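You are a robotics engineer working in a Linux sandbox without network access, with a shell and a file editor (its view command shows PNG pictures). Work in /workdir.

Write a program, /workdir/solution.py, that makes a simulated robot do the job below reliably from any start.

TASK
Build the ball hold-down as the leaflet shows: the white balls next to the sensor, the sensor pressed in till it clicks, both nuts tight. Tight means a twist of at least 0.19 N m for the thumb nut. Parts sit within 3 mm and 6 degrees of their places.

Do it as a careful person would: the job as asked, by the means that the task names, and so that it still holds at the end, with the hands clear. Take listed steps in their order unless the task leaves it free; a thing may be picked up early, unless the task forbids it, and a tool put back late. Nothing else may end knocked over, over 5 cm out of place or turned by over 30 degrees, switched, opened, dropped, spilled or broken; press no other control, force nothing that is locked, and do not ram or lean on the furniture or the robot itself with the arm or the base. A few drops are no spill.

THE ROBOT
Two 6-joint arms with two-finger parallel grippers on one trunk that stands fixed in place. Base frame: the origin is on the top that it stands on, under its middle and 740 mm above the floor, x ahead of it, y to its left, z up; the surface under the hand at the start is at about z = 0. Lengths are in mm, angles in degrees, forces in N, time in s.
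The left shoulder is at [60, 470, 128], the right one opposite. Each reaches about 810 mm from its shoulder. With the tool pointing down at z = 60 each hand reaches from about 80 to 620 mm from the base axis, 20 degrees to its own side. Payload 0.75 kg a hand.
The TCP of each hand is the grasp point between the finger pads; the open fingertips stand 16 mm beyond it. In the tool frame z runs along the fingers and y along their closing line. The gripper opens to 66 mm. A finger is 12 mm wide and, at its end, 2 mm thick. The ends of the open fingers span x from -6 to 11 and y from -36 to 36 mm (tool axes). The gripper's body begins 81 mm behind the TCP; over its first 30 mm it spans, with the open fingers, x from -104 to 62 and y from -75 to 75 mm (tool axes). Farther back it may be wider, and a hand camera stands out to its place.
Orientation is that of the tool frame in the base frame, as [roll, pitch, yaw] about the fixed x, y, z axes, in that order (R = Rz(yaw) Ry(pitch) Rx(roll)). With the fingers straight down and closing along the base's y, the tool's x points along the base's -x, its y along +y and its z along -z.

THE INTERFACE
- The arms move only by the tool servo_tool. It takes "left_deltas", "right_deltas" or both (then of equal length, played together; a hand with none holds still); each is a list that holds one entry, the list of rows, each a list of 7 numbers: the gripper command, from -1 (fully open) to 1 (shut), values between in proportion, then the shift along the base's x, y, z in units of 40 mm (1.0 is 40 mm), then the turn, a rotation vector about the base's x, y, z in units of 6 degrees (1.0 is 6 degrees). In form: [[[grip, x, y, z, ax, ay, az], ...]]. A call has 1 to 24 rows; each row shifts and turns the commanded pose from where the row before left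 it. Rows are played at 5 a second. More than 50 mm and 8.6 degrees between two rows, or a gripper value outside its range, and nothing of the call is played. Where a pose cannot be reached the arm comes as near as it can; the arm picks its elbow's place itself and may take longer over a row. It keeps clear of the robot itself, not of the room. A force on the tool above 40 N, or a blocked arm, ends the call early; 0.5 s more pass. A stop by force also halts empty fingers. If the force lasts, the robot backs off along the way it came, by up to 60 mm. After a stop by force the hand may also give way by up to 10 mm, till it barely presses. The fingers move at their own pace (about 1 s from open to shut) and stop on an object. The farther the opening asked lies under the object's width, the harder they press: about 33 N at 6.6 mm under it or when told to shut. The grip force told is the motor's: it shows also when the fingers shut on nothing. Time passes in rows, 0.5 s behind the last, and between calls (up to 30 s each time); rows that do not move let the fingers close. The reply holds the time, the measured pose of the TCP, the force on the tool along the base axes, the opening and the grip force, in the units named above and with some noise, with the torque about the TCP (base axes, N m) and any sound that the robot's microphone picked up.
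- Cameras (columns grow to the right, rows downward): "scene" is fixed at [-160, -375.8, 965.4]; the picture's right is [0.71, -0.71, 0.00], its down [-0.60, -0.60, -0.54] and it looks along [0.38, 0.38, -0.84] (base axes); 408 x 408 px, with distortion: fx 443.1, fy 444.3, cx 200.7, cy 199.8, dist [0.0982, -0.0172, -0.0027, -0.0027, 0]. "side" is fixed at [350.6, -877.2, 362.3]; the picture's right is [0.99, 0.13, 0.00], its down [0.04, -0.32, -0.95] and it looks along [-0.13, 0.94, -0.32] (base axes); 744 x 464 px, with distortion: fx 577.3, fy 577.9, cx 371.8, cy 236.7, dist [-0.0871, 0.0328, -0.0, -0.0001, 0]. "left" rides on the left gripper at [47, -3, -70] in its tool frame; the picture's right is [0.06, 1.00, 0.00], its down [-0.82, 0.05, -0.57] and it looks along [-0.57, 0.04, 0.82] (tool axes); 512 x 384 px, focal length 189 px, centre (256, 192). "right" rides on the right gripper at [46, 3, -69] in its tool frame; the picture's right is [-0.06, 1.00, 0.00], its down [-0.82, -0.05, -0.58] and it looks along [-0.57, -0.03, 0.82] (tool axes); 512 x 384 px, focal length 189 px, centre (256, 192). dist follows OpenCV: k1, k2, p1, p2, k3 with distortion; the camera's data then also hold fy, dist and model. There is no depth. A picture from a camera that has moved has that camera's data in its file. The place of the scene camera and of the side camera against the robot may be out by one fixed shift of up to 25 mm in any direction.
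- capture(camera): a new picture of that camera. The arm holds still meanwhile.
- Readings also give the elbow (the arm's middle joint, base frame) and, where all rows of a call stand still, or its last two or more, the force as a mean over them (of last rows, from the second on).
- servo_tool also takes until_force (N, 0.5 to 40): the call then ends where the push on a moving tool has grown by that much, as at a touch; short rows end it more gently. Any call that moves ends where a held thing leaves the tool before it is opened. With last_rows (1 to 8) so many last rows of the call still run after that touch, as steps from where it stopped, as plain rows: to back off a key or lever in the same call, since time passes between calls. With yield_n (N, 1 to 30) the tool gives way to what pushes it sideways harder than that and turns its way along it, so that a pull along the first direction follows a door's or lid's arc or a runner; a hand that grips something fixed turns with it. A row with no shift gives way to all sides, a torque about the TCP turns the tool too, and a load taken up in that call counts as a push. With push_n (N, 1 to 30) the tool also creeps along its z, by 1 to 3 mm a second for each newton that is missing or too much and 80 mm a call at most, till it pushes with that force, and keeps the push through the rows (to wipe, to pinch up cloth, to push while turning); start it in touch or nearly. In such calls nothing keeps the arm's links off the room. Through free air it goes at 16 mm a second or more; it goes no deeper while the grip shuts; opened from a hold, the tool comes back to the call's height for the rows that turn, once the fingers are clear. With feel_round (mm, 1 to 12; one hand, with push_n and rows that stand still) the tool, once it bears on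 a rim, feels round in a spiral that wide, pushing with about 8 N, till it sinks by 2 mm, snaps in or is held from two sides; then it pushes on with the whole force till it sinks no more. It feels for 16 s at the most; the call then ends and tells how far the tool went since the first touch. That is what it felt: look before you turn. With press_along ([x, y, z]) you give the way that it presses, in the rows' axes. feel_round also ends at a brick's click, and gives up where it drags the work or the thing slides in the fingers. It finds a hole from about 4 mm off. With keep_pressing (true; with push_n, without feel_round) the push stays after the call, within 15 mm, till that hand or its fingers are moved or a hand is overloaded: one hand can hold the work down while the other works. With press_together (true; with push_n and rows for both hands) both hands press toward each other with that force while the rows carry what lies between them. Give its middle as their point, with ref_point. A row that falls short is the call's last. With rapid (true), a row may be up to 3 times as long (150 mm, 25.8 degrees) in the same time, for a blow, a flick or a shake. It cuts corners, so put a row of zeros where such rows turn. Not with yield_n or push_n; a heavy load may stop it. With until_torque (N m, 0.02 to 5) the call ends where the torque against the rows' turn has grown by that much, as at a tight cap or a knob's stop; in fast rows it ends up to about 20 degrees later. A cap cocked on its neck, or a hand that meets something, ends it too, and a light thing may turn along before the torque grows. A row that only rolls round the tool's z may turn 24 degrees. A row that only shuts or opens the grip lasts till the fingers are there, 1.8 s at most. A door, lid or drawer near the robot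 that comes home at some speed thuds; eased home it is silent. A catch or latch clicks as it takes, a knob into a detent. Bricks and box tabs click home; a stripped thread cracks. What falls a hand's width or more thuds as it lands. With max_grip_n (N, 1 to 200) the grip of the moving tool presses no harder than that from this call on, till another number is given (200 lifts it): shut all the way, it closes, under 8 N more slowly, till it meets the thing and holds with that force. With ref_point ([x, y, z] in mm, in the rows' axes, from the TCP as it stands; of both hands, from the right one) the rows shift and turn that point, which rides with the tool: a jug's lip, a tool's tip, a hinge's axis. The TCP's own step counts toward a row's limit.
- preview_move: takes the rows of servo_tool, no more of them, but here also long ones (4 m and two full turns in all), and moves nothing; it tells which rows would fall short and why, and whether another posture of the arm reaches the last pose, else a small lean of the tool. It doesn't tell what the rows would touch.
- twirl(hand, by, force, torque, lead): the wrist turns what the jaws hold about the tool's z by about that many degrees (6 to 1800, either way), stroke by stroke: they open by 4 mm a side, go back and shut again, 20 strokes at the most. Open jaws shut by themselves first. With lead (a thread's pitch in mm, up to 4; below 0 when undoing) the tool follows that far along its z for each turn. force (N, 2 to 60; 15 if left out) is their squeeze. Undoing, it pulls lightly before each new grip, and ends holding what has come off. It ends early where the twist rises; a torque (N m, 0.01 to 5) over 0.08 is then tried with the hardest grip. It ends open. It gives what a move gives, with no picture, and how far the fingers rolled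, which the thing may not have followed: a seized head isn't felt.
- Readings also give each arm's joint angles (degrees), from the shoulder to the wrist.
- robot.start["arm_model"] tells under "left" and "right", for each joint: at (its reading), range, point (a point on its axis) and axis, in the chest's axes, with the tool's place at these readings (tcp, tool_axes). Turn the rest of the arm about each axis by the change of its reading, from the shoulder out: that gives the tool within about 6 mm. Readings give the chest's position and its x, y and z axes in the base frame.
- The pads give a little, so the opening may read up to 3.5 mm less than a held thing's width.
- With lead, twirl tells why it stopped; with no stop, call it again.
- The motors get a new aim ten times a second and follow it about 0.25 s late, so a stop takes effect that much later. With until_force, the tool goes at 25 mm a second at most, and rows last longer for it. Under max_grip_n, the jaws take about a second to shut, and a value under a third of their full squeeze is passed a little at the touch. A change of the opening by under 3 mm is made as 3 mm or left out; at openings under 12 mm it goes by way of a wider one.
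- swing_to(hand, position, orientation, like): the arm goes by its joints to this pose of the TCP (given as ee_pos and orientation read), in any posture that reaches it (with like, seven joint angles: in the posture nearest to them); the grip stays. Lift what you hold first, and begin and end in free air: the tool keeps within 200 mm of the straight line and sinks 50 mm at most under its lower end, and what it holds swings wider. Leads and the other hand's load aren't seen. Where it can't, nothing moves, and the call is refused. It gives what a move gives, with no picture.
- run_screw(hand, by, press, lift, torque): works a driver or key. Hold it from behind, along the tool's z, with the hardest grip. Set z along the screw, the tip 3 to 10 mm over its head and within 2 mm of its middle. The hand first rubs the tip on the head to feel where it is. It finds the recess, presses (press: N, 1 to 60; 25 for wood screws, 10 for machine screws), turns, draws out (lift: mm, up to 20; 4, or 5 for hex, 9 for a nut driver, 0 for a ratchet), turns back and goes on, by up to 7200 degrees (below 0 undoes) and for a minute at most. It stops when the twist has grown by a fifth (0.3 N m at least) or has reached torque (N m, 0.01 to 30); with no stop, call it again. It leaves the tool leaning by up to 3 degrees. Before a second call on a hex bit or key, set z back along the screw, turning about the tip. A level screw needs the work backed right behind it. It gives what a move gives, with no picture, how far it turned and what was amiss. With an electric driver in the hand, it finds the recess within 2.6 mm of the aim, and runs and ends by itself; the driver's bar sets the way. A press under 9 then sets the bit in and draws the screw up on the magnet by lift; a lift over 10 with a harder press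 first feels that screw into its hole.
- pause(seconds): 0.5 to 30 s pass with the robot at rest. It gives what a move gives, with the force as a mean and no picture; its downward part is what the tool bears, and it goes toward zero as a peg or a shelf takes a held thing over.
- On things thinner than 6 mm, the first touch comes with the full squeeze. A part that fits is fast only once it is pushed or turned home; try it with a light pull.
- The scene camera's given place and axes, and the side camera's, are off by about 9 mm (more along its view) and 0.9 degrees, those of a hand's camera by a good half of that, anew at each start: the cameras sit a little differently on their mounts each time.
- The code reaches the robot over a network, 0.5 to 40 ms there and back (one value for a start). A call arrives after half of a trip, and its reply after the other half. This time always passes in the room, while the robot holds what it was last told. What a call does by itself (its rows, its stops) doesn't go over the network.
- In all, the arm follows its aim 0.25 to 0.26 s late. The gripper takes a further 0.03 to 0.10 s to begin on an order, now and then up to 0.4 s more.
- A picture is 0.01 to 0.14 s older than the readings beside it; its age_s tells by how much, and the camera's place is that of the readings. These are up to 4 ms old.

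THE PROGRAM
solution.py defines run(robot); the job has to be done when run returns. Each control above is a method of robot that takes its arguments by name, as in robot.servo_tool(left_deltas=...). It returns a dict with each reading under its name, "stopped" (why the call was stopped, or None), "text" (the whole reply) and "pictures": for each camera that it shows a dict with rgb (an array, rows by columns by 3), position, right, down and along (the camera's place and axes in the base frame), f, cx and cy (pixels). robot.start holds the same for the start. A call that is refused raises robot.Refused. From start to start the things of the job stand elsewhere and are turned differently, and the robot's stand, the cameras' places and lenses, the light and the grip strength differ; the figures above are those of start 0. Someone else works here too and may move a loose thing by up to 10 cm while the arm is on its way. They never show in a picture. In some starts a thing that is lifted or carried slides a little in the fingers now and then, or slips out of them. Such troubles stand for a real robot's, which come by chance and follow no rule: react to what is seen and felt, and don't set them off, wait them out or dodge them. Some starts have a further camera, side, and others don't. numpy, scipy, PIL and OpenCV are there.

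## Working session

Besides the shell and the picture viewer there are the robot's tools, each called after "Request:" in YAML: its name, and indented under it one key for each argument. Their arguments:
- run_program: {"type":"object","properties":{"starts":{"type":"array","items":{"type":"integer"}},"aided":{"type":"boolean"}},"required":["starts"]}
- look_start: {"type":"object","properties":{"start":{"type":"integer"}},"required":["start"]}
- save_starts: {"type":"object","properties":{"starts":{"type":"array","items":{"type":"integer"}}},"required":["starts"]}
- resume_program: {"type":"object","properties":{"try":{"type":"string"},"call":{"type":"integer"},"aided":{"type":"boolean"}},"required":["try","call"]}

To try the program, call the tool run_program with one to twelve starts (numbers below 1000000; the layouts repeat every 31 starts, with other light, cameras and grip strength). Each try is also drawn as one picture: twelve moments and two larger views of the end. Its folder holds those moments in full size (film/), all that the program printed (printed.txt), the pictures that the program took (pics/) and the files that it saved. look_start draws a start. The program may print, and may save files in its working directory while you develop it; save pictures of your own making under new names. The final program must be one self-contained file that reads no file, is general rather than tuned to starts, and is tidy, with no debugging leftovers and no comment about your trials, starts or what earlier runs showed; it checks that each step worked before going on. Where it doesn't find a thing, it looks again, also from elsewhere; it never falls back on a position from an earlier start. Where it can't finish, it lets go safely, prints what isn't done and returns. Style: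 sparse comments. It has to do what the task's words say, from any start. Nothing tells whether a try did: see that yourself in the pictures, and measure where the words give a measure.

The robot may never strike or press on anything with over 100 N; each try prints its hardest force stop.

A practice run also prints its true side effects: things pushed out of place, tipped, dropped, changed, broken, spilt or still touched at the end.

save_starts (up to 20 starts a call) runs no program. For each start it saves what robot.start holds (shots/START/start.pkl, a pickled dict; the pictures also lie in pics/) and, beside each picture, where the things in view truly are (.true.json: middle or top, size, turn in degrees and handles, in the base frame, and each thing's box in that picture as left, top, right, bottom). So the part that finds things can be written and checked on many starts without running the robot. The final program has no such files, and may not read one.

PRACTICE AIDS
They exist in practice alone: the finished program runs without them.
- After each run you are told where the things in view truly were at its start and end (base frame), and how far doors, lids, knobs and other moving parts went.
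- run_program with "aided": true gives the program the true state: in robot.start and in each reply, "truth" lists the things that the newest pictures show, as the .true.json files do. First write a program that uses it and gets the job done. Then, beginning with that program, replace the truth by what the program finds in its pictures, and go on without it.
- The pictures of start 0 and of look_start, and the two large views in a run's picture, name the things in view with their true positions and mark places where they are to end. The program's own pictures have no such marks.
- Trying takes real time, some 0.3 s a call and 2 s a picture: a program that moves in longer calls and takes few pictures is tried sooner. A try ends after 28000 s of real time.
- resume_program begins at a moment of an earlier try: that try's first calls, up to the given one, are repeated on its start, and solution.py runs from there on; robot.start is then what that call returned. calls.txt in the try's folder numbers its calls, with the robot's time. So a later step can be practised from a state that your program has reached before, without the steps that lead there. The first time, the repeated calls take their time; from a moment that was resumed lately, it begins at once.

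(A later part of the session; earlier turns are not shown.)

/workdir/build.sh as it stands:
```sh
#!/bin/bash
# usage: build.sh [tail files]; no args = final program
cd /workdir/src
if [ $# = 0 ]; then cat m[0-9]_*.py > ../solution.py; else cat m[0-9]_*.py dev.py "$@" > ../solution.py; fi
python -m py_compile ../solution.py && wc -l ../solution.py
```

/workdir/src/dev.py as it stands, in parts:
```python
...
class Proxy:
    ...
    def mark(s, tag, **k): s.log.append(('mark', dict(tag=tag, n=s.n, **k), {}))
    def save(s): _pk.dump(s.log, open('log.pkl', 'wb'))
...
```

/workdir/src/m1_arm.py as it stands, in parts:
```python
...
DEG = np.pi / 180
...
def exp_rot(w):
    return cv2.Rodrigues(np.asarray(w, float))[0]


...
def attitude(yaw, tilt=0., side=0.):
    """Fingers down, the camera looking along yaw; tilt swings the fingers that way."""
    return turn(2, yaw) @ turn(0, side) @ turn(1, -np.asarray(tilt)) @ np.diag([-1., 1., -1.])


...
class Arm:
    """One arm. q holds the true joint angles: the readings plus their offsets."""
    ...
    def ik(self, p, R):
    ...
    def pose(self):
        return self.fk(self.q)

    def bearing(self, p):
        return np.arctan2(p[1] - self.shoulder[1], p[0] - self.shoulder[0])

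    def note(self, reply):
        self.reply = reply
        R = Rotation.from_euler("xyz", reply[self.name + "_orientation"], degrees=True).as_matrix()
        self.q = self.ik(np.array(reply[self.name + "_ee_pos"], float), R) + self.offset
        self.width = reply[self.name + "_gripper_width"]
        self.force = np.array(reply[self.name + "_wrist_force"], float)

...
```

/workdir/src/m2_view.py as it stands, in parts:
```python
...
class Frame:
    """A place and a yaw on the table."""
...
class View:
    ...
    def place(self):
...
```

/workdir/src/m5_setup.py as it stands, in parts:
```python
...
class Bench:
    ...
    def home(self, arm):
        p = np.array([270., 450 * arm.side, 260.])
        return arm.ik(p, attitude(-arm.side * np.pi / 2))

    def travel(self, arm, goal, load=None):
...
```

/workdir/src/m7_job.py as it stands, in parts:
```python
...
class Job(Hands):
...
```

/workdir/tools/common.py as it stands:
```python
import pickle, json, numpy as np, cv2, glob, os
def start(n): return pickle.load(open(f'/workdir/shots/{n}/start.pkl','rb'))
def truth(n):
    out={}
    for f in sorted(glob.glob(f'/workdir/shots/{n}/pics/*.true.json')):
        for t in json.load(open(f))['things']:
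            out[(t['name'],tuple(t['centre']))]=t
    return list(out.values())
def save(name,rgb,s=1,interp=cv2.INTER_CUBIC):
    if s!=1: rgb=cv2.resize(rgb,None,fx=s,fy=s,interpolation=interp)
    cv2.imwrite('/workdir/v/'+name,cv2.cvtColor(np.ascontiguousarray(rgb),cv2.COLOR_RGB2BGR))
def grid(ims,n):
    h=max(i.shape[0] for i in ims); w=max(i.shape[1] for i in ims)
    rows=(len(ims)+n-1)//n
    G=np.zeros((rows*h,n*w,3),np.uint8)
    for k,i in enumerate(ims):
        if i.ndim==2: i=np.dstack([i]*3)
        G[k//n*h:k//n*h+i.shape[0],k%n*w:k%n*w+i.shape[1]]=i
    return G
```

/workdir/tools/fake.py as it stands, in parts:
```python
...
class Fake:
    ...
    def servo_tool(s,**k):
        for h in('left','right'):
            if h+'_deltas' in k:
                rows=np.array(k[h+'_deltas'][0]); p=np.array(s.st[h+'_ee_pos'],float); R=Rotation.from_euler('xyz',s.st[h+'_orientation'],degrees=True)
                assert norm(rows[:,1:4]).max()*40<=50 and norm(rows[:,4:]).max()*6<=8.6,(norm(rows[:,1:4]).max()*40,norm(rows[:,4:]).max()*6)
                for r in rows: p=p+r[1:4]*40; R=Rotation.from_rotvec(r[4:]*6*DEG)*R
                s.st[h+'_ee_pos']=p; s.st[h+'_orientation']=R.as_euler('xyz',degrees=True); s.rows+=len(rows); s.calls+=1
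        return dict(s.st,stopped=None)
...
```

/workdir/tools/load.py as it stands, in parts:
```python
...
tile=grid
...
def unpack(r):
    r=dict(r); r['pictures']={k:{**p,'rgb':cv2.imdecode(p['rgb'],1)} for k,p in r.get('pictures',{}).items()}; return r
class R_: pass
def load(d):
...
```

Request:
run_program:
  starts: [0,5,13]
  aided: true

```text
start 0: the program ran to its end; ended at 268 s after 209 calls; force stops 0; side effects: none; picture: runs/009_start0/film.png
truly, at the start (base frame, mm): ball carrier middle [332.0, 40.0, 31.0], turned -90.0 degrees; ball cup middle [237.0, 53.0, 11.0], turned -2.0 degrees; ball cup middle [425.0, 87.0, 11.0], turned -97.0 degrees; ball cup middle [131.0, 79.0, 11.0], turned -92.0 degrees; ball cup middle [95.0, 288.0, 11.0], turned -65.0 degrees; ball cup middle [395.0, 256.0, 11.0], turned 5.0 degrees; ball cup middle [189.0, 254.0, 11.0], turned -124.0 degrees; steel ball middle [266.0, -180.0, 25.0], turned -56.0 degrees; steel ball middle [140.0, -167.0, 13.0], turned -153.0 degrees; steel ball middle [300.0, -245.0, 22.0], turned -84.0 degrees; steel ball middle [178.0, -213.0, 13.0], turned 92.0 degrees; nylon ball middle [265.0, -134.0, 25.0], turned -29.0 degrees; nylon ball middle [251.0, -251.0, 22.0], turned -84.0 degrees; ball cover middle [373.0, 412.0, 14.0], turned -35.0 degrees; thumb nut middle [397.0, -177.0, 7.0], turned -144.0 degrees; thumb nut middle [401.0, -284.0, 7.0], turned 128.0 degrees
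truly, at the end (base frame, mm): ball carrier middle [332.0, 40.0, 31.0], turned -90.0 degrees; ball cup middle [305.0, 3.0, 33.0], turned -44.0 degrees; ball cup middle [360.0, 58.0, 32.0], turned -139.0 degrees; ball cup middle [358.0, 5.0, 25.0], turned -83.0 degrees; ball cup middle [305.0, 59.0, 25.0], turned -45.0 degrees; ball cup middle [359.0, 113.0, 25.0], turned -16.0 degrees; ball cup middle [304.0, 113.0, 25.0], turned -147.0 degrees; steel ball middle [266.0, -180.0, 25.0], turned -56.0 degrees; steel ball middle [140.0, -167.0, 13.0], turned -153.0 degrees; steel ball middle [300.0, -245.0, 22.0], turned -84.0 degrees; steel ball middle [178.0, -213.0, 13.0], turned 92.0 degrees; nylon ball middle [265.0, -134.0, 25.0], turned -29.0 degrees; nylon ball middle [251.0, -251.0, 22.0], turned -84.0 degrees; ball cover middle [373.0, 412.0, 14.0], turned -35.0 degrees; thumb nut middle [397.0, -177.0, 7.0], turned -144.0 degrees; thumb nut middle [401.0, -284.0, 7.0], turned 128.0 degrees
cal 21 [1.4 1.7 4. ]
cup right 2.0 [ 3.  0. 14.] 38.2
  plate [ 1.8  0.4 -0.3] [-0.2  0.1 -0. ] 0.97 [199.   0.   0.  28.  10.  66.   3.]
  hand [-0.2 -0.6  0.4] -1.4 0.98 [59. 54.]
  above [-1.2 -2.7  0.1]
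  aimed [-0.6  0.5  1.2]
  down 2 [ 0.4  0.1 -2.5] [ 0.1 -0.2  2.8]
  down 12 [  0.8  -0.2 -13.2] [0.7 1.8 6.7]
the cup is not where it was seen
cup left 1.7 [ 1.3  0.  11.6] 38.2
  plate [ 0.5 -0.2 -0.4] [0.  0.  0.1] 0.99 [172.  85.  18.  45.   6.   0.   0.]
  hand [-0.5  0.2  0.4] -1.5 0.83 [54. 52.]
  above [-1.4 -1.2  4.5]
  aimed [ 0.6 -0.5  7.5]
  down 2 [ 0.5 -0.3 -6.7] [ 1.9 -1.2  2. ]
  down 12 [  0.3  -0.1 -10.7] [ 1.2 -1.7  1.4]
cup left 1.9 [ 3.4  0.  13.4] 38.2
  plate [ 0.3  0.2 -0.9] [-0.   0.1 -0. ] 0.88 [177.  85.   5.   3.   7.  53.  70.]
  hand [-0.3  0.3  0.5] -0.7 0.99 [66. 62.]
  above [ 0.6 -1.1  4. ]
  aimed [0.  0.  4.4]
  down 2 [ 0.5 -0.3 -3.1] [ 0.2 -0.4  0.4]
  down 12 [  0.3   0.2 -12.4] [ 0.2 -1.5  1.8]
cup left 4.8 [ 2.1  0.  13.7] 38.2
  plate [ 0.5  0.  -0.6] [ 0.3 -0.1 -0. ] 0.84 [187.  33.   3.  70.   5. 102.  56.]
  hand [-1.2  0.3  0.8] -1.6 0.92 [65. 52.]
  above [ 2.7 -1.4  5. ]
  aimed [0.2 0.2 4.8]
  down 2 [-1.6  2.7 -0.9] [ 0.6 -1.5  6.7]
  down 12 [ 0.5 -0.9 -3.7] [ 1.  -1.   8.1]
cup left 5.0 [ 2.5  0.  13.5] 38.2
  plate [ 0.3  0.1 -0.9] [ 0.3 -0.1 -0. ] 0.71 [127.  22.  15.   5.  87. 110.   2.]
  hand [-0.5  0.2 -0.6] -1.5 0.95 [61. 60.]
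  above [-0.5 -2.5  8.9]
  aimed [-1.2  0.9  8.1]
  down 2 [-1.3  4.7 -1.5] [-1.4  0.9 11. ]
  down 12 [ 0.4  0.6 -3.6] [-0.1 -0.1 13.2]
the cup is not where it was seen
cup left 5.1 [ 3.7  0.  13.1] 38.6
  plate [-0.2 -0.1 -0.9] [0.4 0.1 0.2] 0.76 [168.   0.   2.  86.  12.   2.   0.]
  hand [-0.4  0.3 -0.4] -0.5 0.88 [57. 57.]
  above [ 1.  -0.8  2.6]
  aimed [-0.1 -0.2  3.2]
  down 2 [-0.8  0.3 -1.6] [ 0.  -1.4  3.3]
  down 12 [ -0.4   0.1 -11.5] [ 1.2 -0.9  0.6]

start 5: the program ran to its end; ended at 261 s after 196 calls; force stops 0; side effects: none; picture: runs/009_start5/film.png
truly, at the start (base frame, mm): ball carrier middle [323.0, -19.0, 31.0], turned 22.0 degrees; ball cup middle [230.0, 301.0, 11.0], turned -72.0 degrees; ball cup middle [106.0, 137.0, 11.0], turned -160.0 degrees; ball cup middle [96.0, 248.0, 11.0], turned 105.0 degrees; ball cup middle [328.0, 167.0, 11.0], turned 84.0 degrees; ball cup middle [188.0, 429.0, 11.0], turned -67.0 degrees; ball cup middle [178.0, 223.0, 11.0], turned -26.0 degrees; steel ball middle [290.0, -270.0, 22.0], turned -90.0 degrees; steel ball middle [84.0, -164.0, 13.0], turned 119.0 degrees; steel ball middle [290.0, -320.0, 22.0], turned -90.0 degrees; steel ball middle [248.0, -276.0, 25.0], turned -4.0 degrees; nylon ball middle [245.0, -147.0, 13.0], turned 72.0 degrees; nylon ball middle [120.0, -302.0, 13.0], turned 133.0 degrees; ball cover middle [461.0, 341.0, 14.0], turned 90.0 degrees; thumb nut middle [451.0, -202.0, 7.0], turned -156.0 degrees; thumb nut middle [385.0, -199.0, 7.0], turned 91.0 degrees
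truly, at the end (base frame, mm): ball carrier middle [323.0, -19.0, 31.0], turned 22.0 degrees; ball cup middle [316.0, -51.0, 25.0], turned -102.0 degrees; ball cup middle [345.0, 19.0, 25.0], turned -91.0 degrees; ball cup middle [365.0, -31.0, 25.0], turned 78.0 degrees; ball cup middle [295.0, -1.0, 25.0], turned 69.0 degrees; ball cup middle [188.0, 429.0, 11.0], turned -67.0 degrees; ball cup middle [245.0, -21.0, 25.0], turned -105.0 degrees; steel ball middle [290.0, -270.0, 22.0], turned -90.0 degrees; steel ball middle [84.0, -164.0, 13.0], turned 119.0 degrees; steel ball middle [290.0, -320.0, 22.0], turned -90.0 degrees; steel ball middle [248.0, -276.0, 25.0], turned -4.0 degrees; nylon ball middle [245.0, -147.0, 13.0], turned 72.0 degrees; nylon ball middle [120.0, -302.0, 13.0], turned 133.0 degrees; ball cover middle [461.0, 341.0, 14.0], turned 90.0 degrees; thumb nut middle [451.0, -202.0, 7.0], turned -156.0 degrees; thumb nut middle [385.0, -199.0, 7.0], turned 91.0 degrees
cal 20 [1.2 2.1 5. ]
cup left 3.7 [ 3.6  0.  13.6] 38.1
  plate [ 0.6 -0.5 -0.8] [0.1 0.1 0.1] 0.88 [244.   0.  54.  27.   8.  11.  25.]
  hand [-1.2  0.4  0.7] -1.1 0.96 [70. 62.]
  above [-0.2  0.9  2.8]
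  aimed [-0.2 -0.7  3.8]
  down 2 [ 1.3 -1.  -1.2] [ 0.2 -0.6  0.4]
  down 12 [ -0.1  -0.6 -12.3] [0.6 1.1 1.7]
cup left 2.7 [ 1.5  0.  12.6] 38.1
  plate [ 0.1 -0.3 -0.9] [-0.1 -0.2  0.1] 0.97 [147.   0.   0.  85.  24.  12.  77.]
  hand [-1.3  0.5 -0.5] -0.5 0.92 [68. 56.]
  above [0.7 0.2 3.6]
  aimed [-0.1  0.2  3.4]
  down 2 [-0.6 -0.4 -2.1] [ 1.2 -1.6  1.6]
  down 12 [ -0.1  -0.1 -11. ] [ 0.7 -0.5  0.6]
cup left 3.0 [ 1.3  0.  13.1] 38.1
  plate [ 0.4 -1.7 -1.3] [ 0.1 -0.   0.1] 0.97 [159.  12.   0.  89.   0.  88.   0.]
  hand [-0.7  0.6  1.2] -0.6 0.79 [59. 48.]
  above [-0.4 -0.6  3.3]
  aimed [-0.1  0.2  1.8]
  down 2 [ 0.   0.1 -0.1] [-0.6  0.7  1.3]
  down 12 [ -0.2   0.2 -12.5] [-0.3  1.4  4.5]
cup left 4.9 [ 3.9  0.  14.2] 38.4
  plate [ 0.7 -0.9 -1. ] [-0.1  0.1  0.2] 0.74 [96. 47. 13. 46. 74. 76.  8.]
  hand [-0.2  0.5  0.2] -0.8 0.89 [69. 53.]
  above [ 0.3 -0.2  4.3]
  aimed [ 0.1 -0.   2.2]
  down 2 [-0.7  0.5 -2.6] [ 0.7 -0.9  2.4]
  down 12 [ -0.2  -0.  -11. ] [ 0.1 -1.2  0.2]
cup left 10.3 [ 3.4  0.  14.2] 38.1
  plate [ 0.9 -1.  -0.9] [ 0.1  0.3 -0. ] 0.8 [146.   0.  17.  55.  70.  27.   0.]
  hand [-0.1  0.7 -0.4] -0.4 0.87 [64. 54.]
  above [ 0.4 -1.1  6.3]
  aimed [ 0.6 -0.4 10.9]
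  down 2 [-0.7 -0.4 -2.7] [ 0.2 -3.5 10. ]
  down 12 [ -1.1  -1.4 -12.7] [ 1.8 -1.   6.1]
the fingers did not get down to the cup
the fingers did not get down to the cup
the fingers did not get down to the cup

start 13: the program ran to its end; ended at 258 s after 204 calls; force stops 0; side effects: none; picture: runs/009_start13/film.png
truly, at the start (base frame, mm): ball carrier middle [260.0, 45.0, 31.0], turned -90.0 degrees; ball cup middle [124.0, 37.0, 11.0], turned -167.0 degrees; ball cup middle [261.0, 264.0, 11.0], turned -23.0 degrees; ball cup middle [369.0, 176.0, 11.0], turned 147.0 degrees; ball cup middle [69.0, 152.0, 11.0], turned -33.0 degrees; ball cup middle [145.0, 241.0, 11.0], turned 18.0 degrees; ball cup middle [258.0, 348.0, 11.0], turned -23.0 degrees; steel ball middle [209.0, -196.0, 25.0], turned -135.0 degrees; steel ball middle [99.0, -104.0, 13.0], turned -56.0 degrees; steel ball middle [205.0, -265.0, 25.0], turned 16.0 degrees; steel ball middle [50.0, -175.0, 13.0], turned -48.0 degrees; nylon ball middle [152.0, -65.0, 13.0], turned 74.0 degrees; nylon ball middle [117.0, -216.0, 13.0], turned -40.0 degrees; ball cover middle [392.0, 418.0, 14.0], turned -65.0 degrees; thumb nut middle [401.0, 17.0, 7.0], turned -162.0 degrees; thumb nut middle [320.0, -259.0, 7.0], turned 88.0 degrees
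truly, at the end (base frame, mm): ball carrier middle [260.0, 45.0, 31.0], turned -90.0 degrees; ball cup middle [233.0, 65.0, 25.0], turned -127.0 degrees; ball cup middle [287.0, 119.0, 25.0], turned -43.0 degrees; ball cup middle [233.0, 119.0, 25.0], turned 97.0 degrees; ball cup middle [287.0, 65.0, 25.0], turned -40.0 degrees; ball cup middle [233.0, 13.0, 32.0], turned 4.0 degrees; ball cup middle [288.0, 9.0, 33.0], turned 26.0 degrees; steel ball middle [209.0, -196.0, 25.0], turned -135.0 degrees; steel ball middle [99.0, -104.0, 13.0], turned -56.0 degrees; steel ball middle [205.0, -265.0, 25.0], turned 16.0 degrees; steel ball middle [50.0, -175.0, 13.0], turned -48.0 degrees; nylon ball middle [152.0, -65.0, 13.0], turned 74.0 degrees; nylon ball middle [117.0, -216.0, 13.0], turned -40.0 degrees; ball cover middle [392.0, 418.0, 14.0], turned -65.0 degrees; thumb nut middle [401.0, 17.0, 7.0], turned -162.0 degrees; thumb nut middle [320.0, -259.0, 7.0], turned 88.0 degrees
cal 21 [1.2 1.9 2. ]
cup right 2.9 [ 2.8  0.  13.2] 38.6
  plate [-1.  -0.3 -0.7] [-0.3  0.2  0.1] 0.97 [169.  25.  32.   0.  10.  68.  98.]
  hand [-0.3  0.3  0.7] -1.9 0.94 [81. 66.]
  above [0.1 0.6 3.8]
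  aimed [-0.6  1.4  2.5]
  down 2 [-1.   0.5 -1.6] [1.1 0.8 1.4]
  down 12 [  0.    0.2 -11.4] [1.  1.1 0.5]
cup left 3.8 [ 3.4  0.  13. ] 38.6
  plate [-0.5 -0.1 -1.2] [ 0.5 -0.2  0.1] 0.96 [153.   0.   0. 101.  14.  33.  83.]
  hand [-0.2 -0.2 -0.8] -0.3 0.94 [76. 69.]
  above [ 0.5 -0.2  3.5]
  aimed [-0.6  0.5  4.9]
  down 2 [ 0.5 -2.1 -0.2] [1.3 1.1 7.2]
  down 12 [ 1.7 -4.2 -0.9] [-1.4  6.1 18.9]
cup left 1.9 [ 2.8  0.  15.2] 38.1
  plate [ 0.   0.1 -1. ] [-0.1  0.   0.1] 0.98 [219.  79.   0.  31.  38.   0.   0.]
  hand [ 0.4 -0.3  0. ] -1.6 0.86 [79. 53.]
  above [ 0.3 -0.1  3.2]
  aimed [-0.2  0.1  3.5]
  down 2 [-0.5 -0.7 -2.6] [1.3 0.1 1.5]
  down 12 [ -0.5  -0.5 -12.5] [-0.1  0.3  7.5]
cup left 3.2 [ 2.4  0.  14. ] 38.4
  plate [-0.9  1.7 -0.5] [ 1.  -2.2 -1. ] 0.31 [39. 43.  5.  5.  9. 22. 17.]
  hand [-1.2 -0.1  0.5] -1.6 0.97 [75. 68.]
  above [ 1.  -0.3  4. ]
  aimed [ 0.5 -1.3  3.7]
  down 2 [-0.1  2.7 -3.6] [-0.6 -0.8  0.1]
  down 12 [ 1.   0.9 -3.6] [-1.5  1.9 10.3]
cup left 4.4 [ 2.3  0.  13.6] 38.1
  plate [-0.4 -0.2 -1. ] [ 0.8 -0.3 -0.1] 0.62 [157.   0.   0.  99.   4.  68.   3.]
  hand [-0.4 -0.2  0.5] -1.1 0.97 [75. 71.]
  above [ 0.4 -0.1  3. ]
  aimed [ 0.4 -1.2  0.6]
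  down 2 [ 0.7 -0.4 -1.6] [ 0.4 -1.1  1.1]
  down 12 [ 1.  -0.9 -2.3] [-3.4  5.8 12.6]
cup left 5.9 [ 3.5  0.  13.7] 38.4
  plate [-0.6  0.3 -0.9] [ 0.6 -0.1  0.1] 0.75 [178.   2.  18.   4.  69.   0.  40.]
  hand [ 0.4 -0.1  0.3] -0.5 0.77 [71. 49.]
  above [0.5 0.9 3.7]
  aimed [-0.3 -0.6  2.7]
  down 2 [ 0.2  0.  -2.4] [ 1.6 -0.6  1.5]
  down 12 [  0.2  -0.4 -12.1] [0.  0.5 3.7]
```

```bash
cd /workdir/tools; cat > cmd.py <<'E'
E
rm cmd.py; cat > joints.py <<'E'
from load import *
def trace(d,h):
    L=pickle.load(open(f'/workdir/runs/{d}/log.pkl','rb')); r=R_(); r.start=unpack(L[0][2]); a=Arm(r,h)
    p=np.array(r.start[h+'_ee_pos'])+[0,0,8]; R=np.diag([-1.,1,-1]); out=[]; n=0
    for name,k,rep in L:
        if name not in('start','mark'): n+=1
        if name=='servo_tool':
            a.note(rep); rows=k.get(h+'_deltas')
            if rows:
                cs=[]
                for row in np.array(rows[0]): p=p+row[1:4]*40; R=exp_rot(row[4:]*6*DEG)@R; cs.append(a.ik(p,R))
                out.append(dict(n=n,c=np.array(cs)/DEG,q=a.q/DEG,t=rep['clock'],f=a.force,j=np.delete(rep[h+'_joint angles'],2),w=a.width,stop=rep['stopped'],text=rep['text']))
    return out
if __name__=='__main__':
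    import sys
    T=trace(sys.argv[1],sys.argv[2]); lo,hi=int(sys.argv[3]),int(sys.argv[4])
    for a,b in zip(T,T[1:]):
        if lo<=b['n']<=hi: print(b['n'],len(b['c']),round(b['t']-a['t'],1),'dc',(b['c'][-1]-a['c'][-1]).round(2),'dq',(b['q']-a['q']).round(2),'e',(b['c'][-1]-b['q']).round(2))
E
python joints.py 009_start0 left 125 185 | sed 's/  */ /g'
```

```text
126 1 1.0 dc [0. 0. 0. 0. 0. 0.] dq [-0.01 0.01 0.05 0.09 0.06 -0.05] e [-0.04 -0.2 -0.26 -0.14 -0.43 -0.41]
127 5 1.5 dc [-0. -4.72 -5.68 0.01 8.05 -0. ] dq [-0.02 -3.65 -4.88 0.02 7.61 -0.11] e [-0.02 -1.27 -1.06 -0.15 0.01 -0.3 ]
129 10 3.4 dc [ 13.13 12.69 -15.9 -0.12 4.94 -37.57] dq [ 12.86 11.6 -15.84 -0.14 5.1 -37.39] e [ 0.25 -0.18 -1.12 -0.13 -0.15 -0.48]
131 4 1.6 dc [ 0.21 1.62 3.95 0.16 -5.19 1.02] dq [ 0.44 1.36 3.78 -0.03 -5.58 0.99] e [ 0.02 0.08 -0.95 0.07 0.24 -0.44]
132 2 0.9 dc [-0.76 0.23 -1.87 0.2 0.76 -1.3 ] dq [-0.3 0.47 -1.36 0.02 0.81 -0.88] e [-0.44 -0.16 -1.46 0.25 0.18 -0.86]
133 3 1.2 dc [ 0.61 0.8 3.06 0.18 -2.97 0.89] dq [ 0.13 0.57 2.58 0.3 -2.93 0.3 ] e [ 0.04 0.07 -0.98 0.13 0.14 -0.28]
134 2 1.0 dc [-0.59 0.23 -1.63 -0.38 0.37 -0.72] dq [-0.05 0.3 -0.91 -0.36 0.25 -0.09] e [-0.5 0. -1.7 0.11 0.26 -0.91]
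135 2 0.9 dc [-0. -1.76 1.42 0.5 -0.31 -0. ] dq [ 0.01 -0.02 0.13 0.37 0.09 -0.09] e [-0.51 -1.74 -0.42 0.25 -0.15 -0.83]
136 2 1.0 dc [-0. -0.06 0.22 -0.39 -0.19 0.77] dq [-0.14 -0.29 0.59 -0.01 -0.42 0.29] e [-0.37 -1.51 -0.79 -0.13 0.08 -0.35]
137 1 1.1 dc [0. 0. 0. 0. 0. 0.] dq [-0.03 -0. -0.04 0.08 0.12 0.04] e [-0.34 -1.51 -0.74 -0.21 -0.03 -0.39]
138 4 1.4 dc [ 0.69 -2.43 -6.33 -0.19 7.94 -0.89] dq [ 0.22 -2.25 -5.71 -0.36 8.04 -0.23] e [ 0.13 -1.69 -1.37 -0.04 -0.12 -1.05]
139 9 2.4 dc [-8.44 -5.64 8.4 0.4 -1.92 32.84] dq [-8.06 -5.76 7.43 0.28 -1.61 31.69] e [-0.26 -1.58 -0.39 0.08 -0.44 0.1 ]
140 4 1.3 dc [ 0.66 2.92 2.7 -0.35 -4.15 0.45] dq [ 0.42 1.78 2.1 -0.37 -3.87 1.21] e [-0.02 -0.44 0.2 0.11 -0.72 -0.66]
141 2 1.0 dc [-0.85 -2.09 0.68 0.54 -0.33 -1.43] dq [-0.24 -0.66 1.29 0.36 -0.94 -0.96] e [-0.63 -1.87 -0.41 0.29 -0.11 -1.13]
143 2 1.1 dc [-0.08 1.98 0.62 -0.37 -0.84 0.84] dq [-0.33 0.76 0.24 -0.03 -0.5 0.02] e [-0.38 -0.66 -0.03 -0.05 -0.45 -0.3 ]
144 2 0.9 dc [ 0.78 -1.98 0.38 -0.07 -0.35 0.15] dq [ 0.35 -0.57 0.31 -0.13 -0.57 0.33] e [ 0.04 -2.06 0.04 0.01 -0.24 -0.48]
145 2 1.0 dc [-0.65 1.79 0.05 0.31 0.43 -0.83] dq [-0.17 0.11 0.4 0.02 0.29 -0.3 ] e [-0.43 -0.38 -0.31 0.3 -0.09 -1. ]
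146 2 0.9 dc [ 0.6 0.07 -1.36 0.04 -0.28 0.79] dq [ 0.07 0.21 -0.86 0.39 -0.08 0.07] e [ 0.1 -0.52 -0.81 -0.05 -0.29 -0.28]
147 2 1.0 dc [-0. 0. 0. -0.63 0.87 0. ] dq [-0. -0.08 0.13 -0.35 0.6 0.15] e [ 0.11 -0.44 -0.94 -0.32 -0.02 -0.43]
148 2 0.9 dc [ 0. -0. -0. 0. -0.27 0. ] dq [ 0.04 0.06 -0.13 -0.2 0.04 0.08] e [ 0.07 -0.5 -0.81 -0.12 -0.33 -0.51]
149 2 1.0 dc [-0. 0. 0. 0.38 0.25 -0. ] dq [-0.03 0.03 -0.02 0.14 -0.18 0.05] e [ 0.1 -0.53 -0.79 0.12 0.1 -0.56]
150 2 0.9 dc [-0. 0. 0. 0.05 0.24 -0. ] dq [ 0.03 -0.02 0.08 0.06 0.16 0. ] e [ 0.07 -0.51 -0.86 0.11 0.17 -0.56]
151 4 1.4 dc [-0. 0.42 1.66 -0. -1.24 0. ] dq [-0.01 -0.03 1.18 0.01 -0.84 -0.04] e [ 0.08 -0.06 -0.38 0.09 -0.22 -0.52]
152 5 1.5 dc [ 0. 0.72 0.95 -0. -1.67 0. ] dq [-0.01 0.07 0.44 -0.09 -1.64 0.14] e [ 0.09 0.59 0.13 0.18 -0.25 -0.66]
154 1 1.0 dc [0. 0. 0. 0. 0. 0.] dq [-0.01 0.7 0.4 0.07 -0.06 -0.03] e [ 0.1 -0.11 -0.27 0.11 -0.19 -0.63]
155 5 1.6 dc [-0. -4.37 -6.07 0.01 8. -0. ] dq [ 0.02 -2.84 -4.92 -0. 7.55 0.04] e [ 0.08 -1.64 -1.41 0.12 0.26 -0.67]
157 7 2.5 dc [-13.27 -9.26 19.72 -0.21 -9.76 -43.61] dq [-12.8 -9.71 18.94 -0.16 -9.66 -43.17] e [-0.4 -1.19 -0.63 0.07 0.17 -1.11]
159 4 1.5 dc [ 0. 4.05 2.81 0.17 -5.25 0.72] dq [-0.01 2.87 2.39 0.08 -4.59 -0.05] e [-0.39 -0.01 -0.22 0.16 -0.5 -0.34]
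160 3 1.2 dc [-0. 1.2 1.65 0.09 -3.35 0.12] dq [-0.13 1.34 1.41 0.19 -3.07 0. ] e [-0.26 -0.15 0.02 0.06 -0.78 -0.22]
161 1 1.1 dc [0. 0. 0. 0. 0. 0.] dq [ 0. 0. 0.36 0.01 -0.48 0.43] e [-0.27 -0.15 -0.34 0.05 -0.3 -0.65]
162 5 1.6 dc [ 0.64 -5.51 -5.12 -0.35 8.27 -0.98] dq [ 0.13 -4.15 -4.51 -0.16 8.17 -1.04] e [ 0.25 -1.51 -0.95 -0.14 -0.2 -0.59]
163 9 2.4 dc [ 4.44 15.59 -26.51 0.45 12.64 45.8 ] dq [ 4.48 14.56 -26.79 0.23 12.76 45.24] e [ 0.21 -0.47 -0.67 0.08 -0.32 -0.03]
164 3 1.1 dc [-0. 0.85 4.38 -0.45 -4.49 0. ] dq [ 0.03 0.59 4.16 -0.37 -4.78 0.46] e [ 0.18 -0.22 -0.45 -0. -0.02 -0.49]
165 2 1.0 dc [ 0. 0.2 -1.79 0.44 0.67 -1.14] dq [-0.05 0.23 -1.08 0.44 0.77 -0.7 ] e [ 0.23 -0.25 -1.15 0.01 -0.12 -0.93]
167 2 1.0 dc [-0. 0.3 2.76 -0.52 -2.21 0.87] dq [ 0.06 0.38 1.93 -0.28 -2.13 0.38] e [ 0.16 -0.33 -0.32 -0.23 -0.2 -0.44]
168 2 1.0 dc [-0.58 -1.75 -1.23 0.01 0.3 -0.84] dq [-0.08 -0.18 -0.65 -0.07 0.66 -0.72] e [-0.34 -1.9 -0.9 -0.16 -0.56 -0.56]
169 2 1.0 dc [ 0.58 1.78 1.44 0.34 -0.72 1.2 ] dq [ 0.22 0.12 0.61 0.13 -0.91 1.16] e [ 0.02 -0.24 -0.07 0.05 -0.36 -0.52]
170 2 0.9 dc [-0.72 -1.71 -1.15 -0.3 0.54 -1.28] dq [-0.34 -0.11 -1.06 -0.07 1.09 -0.91] e [-0.36 -1.83 -0.16 -0.17 -0.91 -0.89]
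171 2 1.0 dc [-0. 0. 0. 0.66 0.49 -0.02] dq [ 0.01 -0.04 0.02 0.12 -0.06 -0.01] e [-0.37 -1.79 -0.18 0.37 -0.35 -0.9 ]
172 2 0.9 dc [-0. 0. 0. 0.26 0.54 -0. ] dq [ 0.01 0.06 -0.09 0.43 0.52 -0.12] e [-0.37 -1.85 -0.08 0.2 -0.33 -0.78]
173 2 1.0 dc [ 0. 0. 0. -0.45 0.12 0.01] dq [-0. -0.03 0.07 -0.32 0.01 0.06] e [-0.37 -1.83 -0.15 0.07 -0.22 -0.84]
174 2 0.9 dc [-0. 0. 0. 0.4 0.04 -0.01] dq [-0.03 -0.11 0.37 0.06 -0.05 -0.04] e [-0.34 -1.71 -0.52 0.41 -0.13 -0.8 ]
175 5 1.6 dc [ 0. 2.31 1.88 -0. -1.69 -0.01] dq [ 0.01 0.19 1.56 0.4 -1.27 -0.08] e [-0.35 0.41 -0.21 0.01 -0.55 -0.73]
176 5 1.5 dc [ 0. 0.65 0.89 -0. -1.55 0. ] dq [-0.04 0.1 0.21 -0. -1.43 0.05] e [-0.31 0.96 0.48 0.01 -0.66 -0.78]
178 1 1.1 dc [0. 0. 0. 0. 0. 0.] dq [ 0.03 0.79 0.3 -0.11 -0.09 -0.04] e [-0.33 0.17 0.17 0.12 -0.57 -0.74]
179 5 1.5 dc [-0. -4.31 -6.06 0.02 7.89 0.74] dq [-0.02 -2.1 -5.1 0.06 7.54 0.26] e [-0.32 -2.04 -0.79 0.08 -0.22 -0.26]
181 16 4.0 dc [ 2.73 -48.04 72.58 -0.71 -23.75 92.16] dq [ 2.75 -49.27 71.8 -0.51 -23.53 92.47] e [-0.35 -0.82 -0.01 -0.12 -0.44 -0.56]
183 7 2.3 dc [-17.78 5.7 -6.4 -0.1 0.61 -47.61] dq [-17.72 4.59 -5.62 -0.2 0.79 -47.33] e [-0.41 0.29 -0.79 -0.02 -0.62 -0.85]
185 4 1.5 dc [-0. 4.71 4.58 0.33 -8.28 -0.08] dq [-0.11 4.55 3.84 0.19 -8.16 0. ] e [-0.29 0.45 -0.05 0.12 -0.74 -0.93]
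```

```bash
cd /workdir; cat > src/x2.py <<'E'
def run(robot):
    robot = Proxy(robot)
    try:
        b = Job(robot); a = b.arms[0]; b.travel(b.arms[1], b.home(b.arms[1]))
        for p in ([300., 10, 110], [280., 250, 110]):
            p = np.array(p); b.room.leaflet = Frame(np.array([500., 0, 0])); b.travel(a, a.ik(p, attitude(a.bearing(p))))
            z = [-1, 0, 0, 0, 0, 0, 0]
            robot.mark('A')
            for i in range(10): robot.servo_tool(left_deltas=[[z]])
            robot.mark('B')
            for i in range(5): robot.pause(seconds=.5)
            robot.mark('C')
            for i in range(5): robot.servo_tool(left_deltas=[[z] * 5])
            robot.mark('D')
            for i in range(12): robot.servo_tool(left_deltas=[[[-1, -1.5 / 40, 0, 0, 0, 0, .05]]])
            robot.mark('E')
            for i in range(12): robot.servo_tool(left_deltas=[[[-1, 0, 0, -1.5 / 40, 0, 0, 0]]]); robot.pause(seconds=.5)
            robot.mark('F')
            for i in range(8): a.note(robot.servo_tool(left_deltas=[[[-1, 0, 0, 0, 0, .03, 0]]], until_force=30))
    except Exception: _tb.print_exc()
    finally: robot.save()
E
./build.sh x2.py
```

```text
1279 ../solution.py
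```

Request:
run_program:
  starts: [0]

```text
start 0: the program ran to its end; ended at 124 s after 132 calls; force stops 0; side effects: none; picture: runs/010_start0/film.png
truly, at the start (base frame, mm): ball carrier middle [332.0, 40.0, 31.0], turned -90.0 degrees; ball cup middle [237.0, 53.0, 11.0], turned -2.0 degrees; ball cup middle [425.0, 87.0, 11.0], turned -97.0 degrees; ball cup middle [131.0, 79.0, 11.0], turned -92.0 degrees; ball cup middle [95.0, 288.0, 11.0], turned -65.0 degrees; ball cup middle [395.0, 256.0, 11.0], turned 5.0 degrees; ball cup middle [189.0, 254.0, 11.0], turned -124.0 degrees; steel ball middle [266.0, -180.0, 25.0], turned -56.0 degrees; steel ball middle [140.0, -167.0, 13.0], turned -153.0 degrees; steel ball middle [300.0, -245.0, 22.0], turned -84.0 degrees; steel ball middle [178.0, -213.0, 13.0], turned 92.0 degrees; nylon ball middle [265.0, -134.0, 25.0], turned -29.0 degrees; nylon ball middle [251.0, -251.0, 22.0], turned -84.0 degrees; ball cover middle [373.0, 412.0, 14.0], turned -35.0 degrees; thumb nut middle [397.0, -177.0, 7.0], turned -144.0 degrees; thumb nut middle [401.0, -284.0, 7.0], turned 128.0 degrees
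truly, at the end (base frame, mm): ball carrier middle [332.0, 40.0, 31.0], turned -90.0 degrees; ball cup middle [237.0, 53.0, 11.0], turned -2.0 degrees; ball cup middle [425.0, 87.0, 11.0], turned -97.0 degrees; ball cup middle [131.0, 79.0, 11.0], turned -92.0 degrees; ball cup middle [95.0, 288.0, 11.0], turned -65.0 degrees; ball cup middle [395.0, 256.0, 11.0], turned 5.0 degrees; ball cup middle [189.0, 254.0, 11.0], turned -124.0 degrees; steel ball middle [266.0, -180.0, 25.0], turned -56.0 degrees; steel ball middle [140.0, -167.0, 13.0], turned -153.0 degrees; steel ball middle [300.0, -245.0, 22.0], turned -84.0 degrees; steel ball middle [178.0, -213.0, 13.0], turned 92.0 degrees; nylon ball middle [265.0, -134.0, 25.0], turned -29.0 degrees; nylon ball middle [251.0, -251.0, 22.0], turned -84.0 degrees; ball cover middle [373.0, 412.0, 14.0], turned -35.0 degrees; thumb nut middle [397.0, -177.0, 7.0], turned -144.0 degrees; thumb nut middle [401.0, -284.0, 7.0], turned 128.0 degrees
```

```bash
cd /workdir/tools; cat > a.py <<'E'
from load import *
L=pickle.load(open(f'/workdir/runs/010_start0/log.pkl','rb')); r=R_(); r.start=unpack(L[0][2]); a=Arm(r,'left'); q0=None; cnt=0
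for name,k,rep in L:
    if name=='mark':
        cnt+=k['tag']=='A'
        if cnt>1: break
        print(k['tag']); q0=a.q.copy(); p0=a.pose()[0]
    elif 'clock' in rep:
        a.note(rep)
        if q0 is not None: print(' ',name[0],' '.join('%5.2f'%x for x in (a.q-q0)/DEG),'|',' '.join('%5.1f'%x for x in a.pose()[0]-p0),'|',' '.join('%4.1f'%x for x in a.force))
print(L[12][2]['text'])
E
python a.py
```

```text
A
  s -0.01 -0.01  0.05 -0.00 -0.04 -0.01 |  -0.1   0.0  -0.2 | -0.6  0.1 -1.0
  s -0.01 -0.00  0.06 -0.00 -0.06 -0.01 |  -0.1   0.0  -0.3 |  0.9  0.8  0.8
  s -0.01 -0.00  0.08  0.00 -0.08 -0.01 |  -0.1   0.0  -0.4 | -0.8  0.1  0.2
  s -0.01  0.00  0.09  0.00 -0.09 -0.01 |  -0.1  -0.0  -0.5 | -0.5  0.1  0.4
  s -0.01  0.03  0.10  0.00 -0.13 -0.02 |  -0.1  -0.1  -0.8 | -0.4 -0.5 -0.1
  s -0.01  0.04  0.11  0.00 -0.15 -0.02 |  -0.1  -0.1  -0.9 | -0.1  1.3  0.4
  s -0.01  0.04  0.14  0.00 -0.18 -0.02 |  -0.1  -0.1  -1.1 | -0.9  0.6  0.5
  s -0.01  0.04  0.15  0.00 -0.20 -0.02 |  -0.1  -0.1  -1.2 |  0.1  0.2  0.4
  s -0.02  0.04  0.19  0.00 -0.22 -0.03 |  -0.2  -0.1  -1.3 |  0.3  0.3 -0.7
  s  0.00  0.07  0.13  0.00 -0.10 -0.00 |  -0.1   0.2  -1.3 | -0.9  0.3  0.2
B
  p  0.00  0.00  0.01  0.00 -0.02 -0.00 |   0.0  -0.0  -0.1 |  0.0  1.2  0.7
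  p -0.01 -0.01  0.05  0.00 -0.04  0.09 |  -0.1  -0.0  -0.2 | -0.6  0.7  0.4
  p -0.01 -0.00  0.06  0.00 -0.06  0.09 |  -0.1  -0.0  -0.3 | -0.4  0.3  0.7
  p -0.01  0.00  0.09  0.00 -0.10  0.09 |  -0.1  -0.0  -0.5 | -0.4  0.3  0.0
  p  0.02 -0.01  0.11 -0.10 -0.10  0.13 |  -0.2   0.0  -0.5 | -0.2  1.5  0.1
C
  s -0.01 -0.01  0.03 -0.00 -0.03 -0.01 |  -0.1  -0.0  -0.1 | -1.3  0.0 -0.1
  s -0.01  0.08 -0.08 -0.00  0.10 -0.01 |  -0.1  -0.0  -0.3 | -1.4 -0.2  0.3
  s -0.01  0.08 -0.07  0.00  0.09 -0.01 |  -0.1  -0.0  -0.4 |  0.1  0.7 -0.3
  s -0.03  0.09 -0.05 -0.00  0.07 -0.03 |  -0.3  -0.1  -0.5 | -0.3  0.6  0.5
  s -0.03  0.09 -0.04 -0.00  0.05 -0.03 |  -0.3  -0.1  -0.6 | -0.5  0.8  0.5
D
  s -0.00 -0.01  0.04 -0.10  0.07  0.01 |  -0.5   0.2  -0.1 | -0.5  0.9 -0.5
  s -0.01 -0.05  0.14 -0.10  0.01 -0.00 |  -0.7   0.3  -0.3 |  0.6 -1.4  0.8
  s -0.09 -0.03  0.36 -0.21  0.07 -0.57 |  -2.2   0.8  -1.6 |  1.6 -2.3  0.7
  s -0.63  0.04  0.68  0.16  0.00 -1.64 |  -5.8   0.2  -3.8 |  0.8 -3.7 -0.2
  s -0.65  0.06  0.67  0.16 -0.01 -1.77 |  -6.0   0.0  -4.0 |  0.9 -1.5 -0.2
  s -0.81 -0.00  1.22  0.13 -0.19 -2.43 |  -8.1   0.8  -6.2 |  0.9 -3.0  0.0
  s -0.88  0.03  1.59  0.22 -0.29 -2.50 |  -8.9   1.8  -8.4 |  2.1 -3.6 -0.7
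  s -0.96 -0.01  1.71 -0.10 -0.48 -3.06 | -10.5   0.8  -8.7 |  1.0 -3.3 -0.2
  s -1.21  0.02  1.63 -0.10 -0.42 -3.30 | -12.4  -0.3  -8.5 |  0.8 -2.0  1.0
  s -1.43 -0.04  1.90 -0.04 -0.43 -4.03 | -14.5  -0.1  -9.4 |  1.8 -4.4  0.8
  s -1.74 -0.50  2.71  0.15 -0.95 -4.87 | -17.0   0.2  -9.4 |  1.9 -3.6 -0.8
  s -1.80 -0.73  3.03  0.25 -1.14 -5.04 | -17.4   0.7  -9.0 |  1.8 -3.6  0.0
E
  s -0.01  0.05 -0.05  0.01 -0.10 -0.01 |   0.2  -0.5  -0.2 |  1.2 -3.2 -0.2
  p -0.02  0.04 -0.05  0.01 -0.09 -0.02 |   0.1  -0.5  -0.1 |  1.7 -3.2 -0.1
  s -0.02  0.05  0.25  0.01 -0.39 -0.02 |   0.0  -0.3  -1.7 |  1.5 -3.2  0.3
  p -0.03  0.04  0.26  0.01 -0.40 -0.03 |  -0.1  -0.3  -1.7 |  2.7 -3.1  0.4
  s -0.03 -0.03  0.35  0.03 -0.62 -0.04 |   0.1  -0.7  -1.6 |  1.4 -3.4  0.5
  p -0.04 -0.04  0.37  0.03 -0.63 -0.06 |   0.0  -0.7  -1.6 |  1.9 -2.7  0.4
  s -0.01 -0.05  0.38 -0.07 -0.73 -0.01 |   0.1  -1.0  -1.5 |  0.0 -0.4  0.3
  p -0.02 -0.07  0.38 -0.07 -0.72 -0.02 |   0.0  -1.0  -1.4 |  0.5 -0.5  0.2
  s -0.04 -0.06  0.48 -0.04 -1.12 -0.04 |   0.4  -1.9  -2.0 |  1.5 -2.8  0.2
  p -0.04 -0.09  0.54 -0.04 -1.16 -0.05 |   0.3  -1.8  -2.1 |  0.9 -2.4  0.1
  s -0.05 -0.09  0.57 -0.03 -1.28 -0.06 |   0.4  -2.1  -2.2 |  2.1 -1.3  0.8
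  p -0.05 -0.09  0.58 -0.03 -1.30 -0.06 |   0.4  -2.1  -2.3 |  0.2 -0.9  0.3
  s -0.07 -0.09  1.02 -0.04 -1.63 -0.08 |  -0.1  -1.5  -4.5 |  1.1 -2.5  0.8
  p -0.06 -0.08  1.17 -0.05 -1.70 -0.08 |  -0.3  -1.1  -5.4 |  1.5 -2.0  0.5
  s -0.07 -0.08  1.19 -0.04 -1.82 -0.09 |  -0.2  -1.4  -5.5 |  0.8 -2.4  0.1
  p -0.08 -0.11  1.26 -0.04 -1.86  0.01 |  -0.3  -1.3  -5.6 |  0.5 -1.9  1.3
  s -0.08 -0.11  1.73 -0.04 -2.23 -0.00 |  -0.7  -0.6  -8.0 |  1.0 -3.2  0.9
  p -0.09 -0.14  1.80 -0.04 -2.27 -0.01 |  -0.8  -0.5  -8.1 |  1.1 -2.1 -0.1
  s -0.09 -0.11  1.76 -0.04 -2.35 -0.01 |  -0.6  -0.9  -8.1 |  2.2 -2.3 -0.1
  p -0.10 -0.12  1.79 -0.04 -2.37 -0.02 |  -0.7  -0.9  -8.2 |  1.0 -2.6  1.0
  s -0.11 -0.10  1.79 -0.03 -2.49 -0.04 |  -0.6  -1.3  -8.4 |  1.2 -1.7  0.2
  p -0.11 -0.09  1.80 -0.03 -2.51 -0.04 |  -0.6  -1.3  -8.5 |  0.9 -1.6  0.1
  s -0.12 -0.16  2.10 -0.01 -2.95 -0.05 |  -0.5  -1.5  -9.5 |  0.9 -2.3  1.0
  p -0.12 -0.19  2.32 -0.02 -3.03 -0.05 |  -0.8  -0.9 -10.3 |  1.3 -1.7  0.0
F
  s  0.01  0.03 -0.06 -0.03  0.32  0.02 |  -0.4   0.8   0.0 | -1.2  0.3 -0.6
  s -0.02  0.13 -0.23 -0.56  0.65 -0.02 |  -2.5   0.3  -0.0 | -0.5  1.8  0.1
  s -0.01  0.10 -0.16 -0.54  0.42 -0.01 |  -2.1  -0.1  -0.0 |  0.3 -0.1  1.1
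  s -0.00  0.08 -0.13 -0.58  0.80  0.00 |  -2.8   1.2   0.0 | -1.2  1.4 -0.3
  s -0.01  0.09 -0.15 -0.97  0.58  0.06 |  -3.7  -0.2  -0.0 |  0.0 -0.9  0.2
  s  0.03  0.08 -0.14 -1.07  0.57  0.02 |  -3.7  -0.2  -0.0 | -0.1  0.2  0.5
  s  0.03  0.02 -0.10 -1.10  0.99  0.12 |  -4.5   1.2   0.4 | -1.2  2.3 -0.6
  s  0.04  0.03 -0.11 -1.10  1.00  0.13 |  -4.4   1.2   0.4 | -1.7  2.7 -0.6
  s 20.62 -38.44 49.70 -1.30 -12.91  6.00 |   6.6 237.2  33.3 |  2.1 -1.7  0.6
clock: 13.8
left_ee_pos: [299.7, 10.4, 103.9]
left_orientation: [179.5, -0.4, 117.4]
left_wrist_force: [0.1, 0.2, 0.4]
left_mean force: [-0.38, 0.63, 0.55]
left_ft_torque: [0.0, 0.03, 0.01]
left_gripper_width: 65.9
left_gripper_force: 0.1
left_joint angles: [62.6, 35.3, 0.0, 61.4, -0.5, 83.8, 0.0]
left_elbow: [162.1, 272.8, 339.0]
right_ee_pos: [270.2, -449.8, 260.9]
right_orientation: [-179.8, 0.1, -90.1]
right_wrist_force: [-0.6, -0.3, -2.0]
right_mean force: [-0.62, 0.26, -0.79]
right_ft_torque: [-0.01, -0.02, -0.04]
right_gripper_width: 65.9
right_gripper_force: 0.0
right_joint angles: [5.4, -27.7, 0.0, 110.2, 0.1, 97.3, -84.6]
right_elbow: [-27.0, -478.1, 420.9]
left joints allow a turn about the tool's z of: [170.0, -170.0]
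chest position: [-0.1, -0.1, 127.9]
chest axes: [[1.0, 0.0, 0.0], [0.0, 1.0, 0.0], [0.0, 0.0, 1.0]]
```

```bash
cd /workdir/tools; cat >> load.py <<'E'
def loaded(d):
    """a run with its calibration as the program had it"""
    r=load(d); s=[k['state'] for n,k,_ in r.log if n=='mark' and k['tag']=='state'][0]
    for a,x in zip(r.arms.values(),s['arms']): a.q=a.q-a.offset+x['offset']; a.offset=x['offset']; a.mount=x['mount']
    for v in r.views: v.place()
    r.state=s; r.found=Frame(*s['carrier']); r.V={v.n:v for v in r.views}; return r
def label(im,t): im=np.ascontiguousarray(im).copy(); cv2.putText(im,str(t),(3,14),0,.5,(255,255,0)); return im
E
cat > a.py <<'E'
from load import *
r=loaded('009_start0'); print([v.n for v in r.views])
save('a.png',tile([label(r.V[n].rgb,n) for n in (130,142,153,156)],2),1.4)
E
python a.py
```

```text
[0, 0, 4, 6, 8, 10, 13, 15, 17, 19, 21, 23, 25, 27, 29, 31, 33, 36, 38, 40, 42, 44, 46, 48, 50, 61, 72, 75, 78, 80, 92, 103, 106, 108, 117, 125, 128, 130, 142, 153, 156, 158, 166, 177, 180, 182, 184, 195, 206, 209]
```

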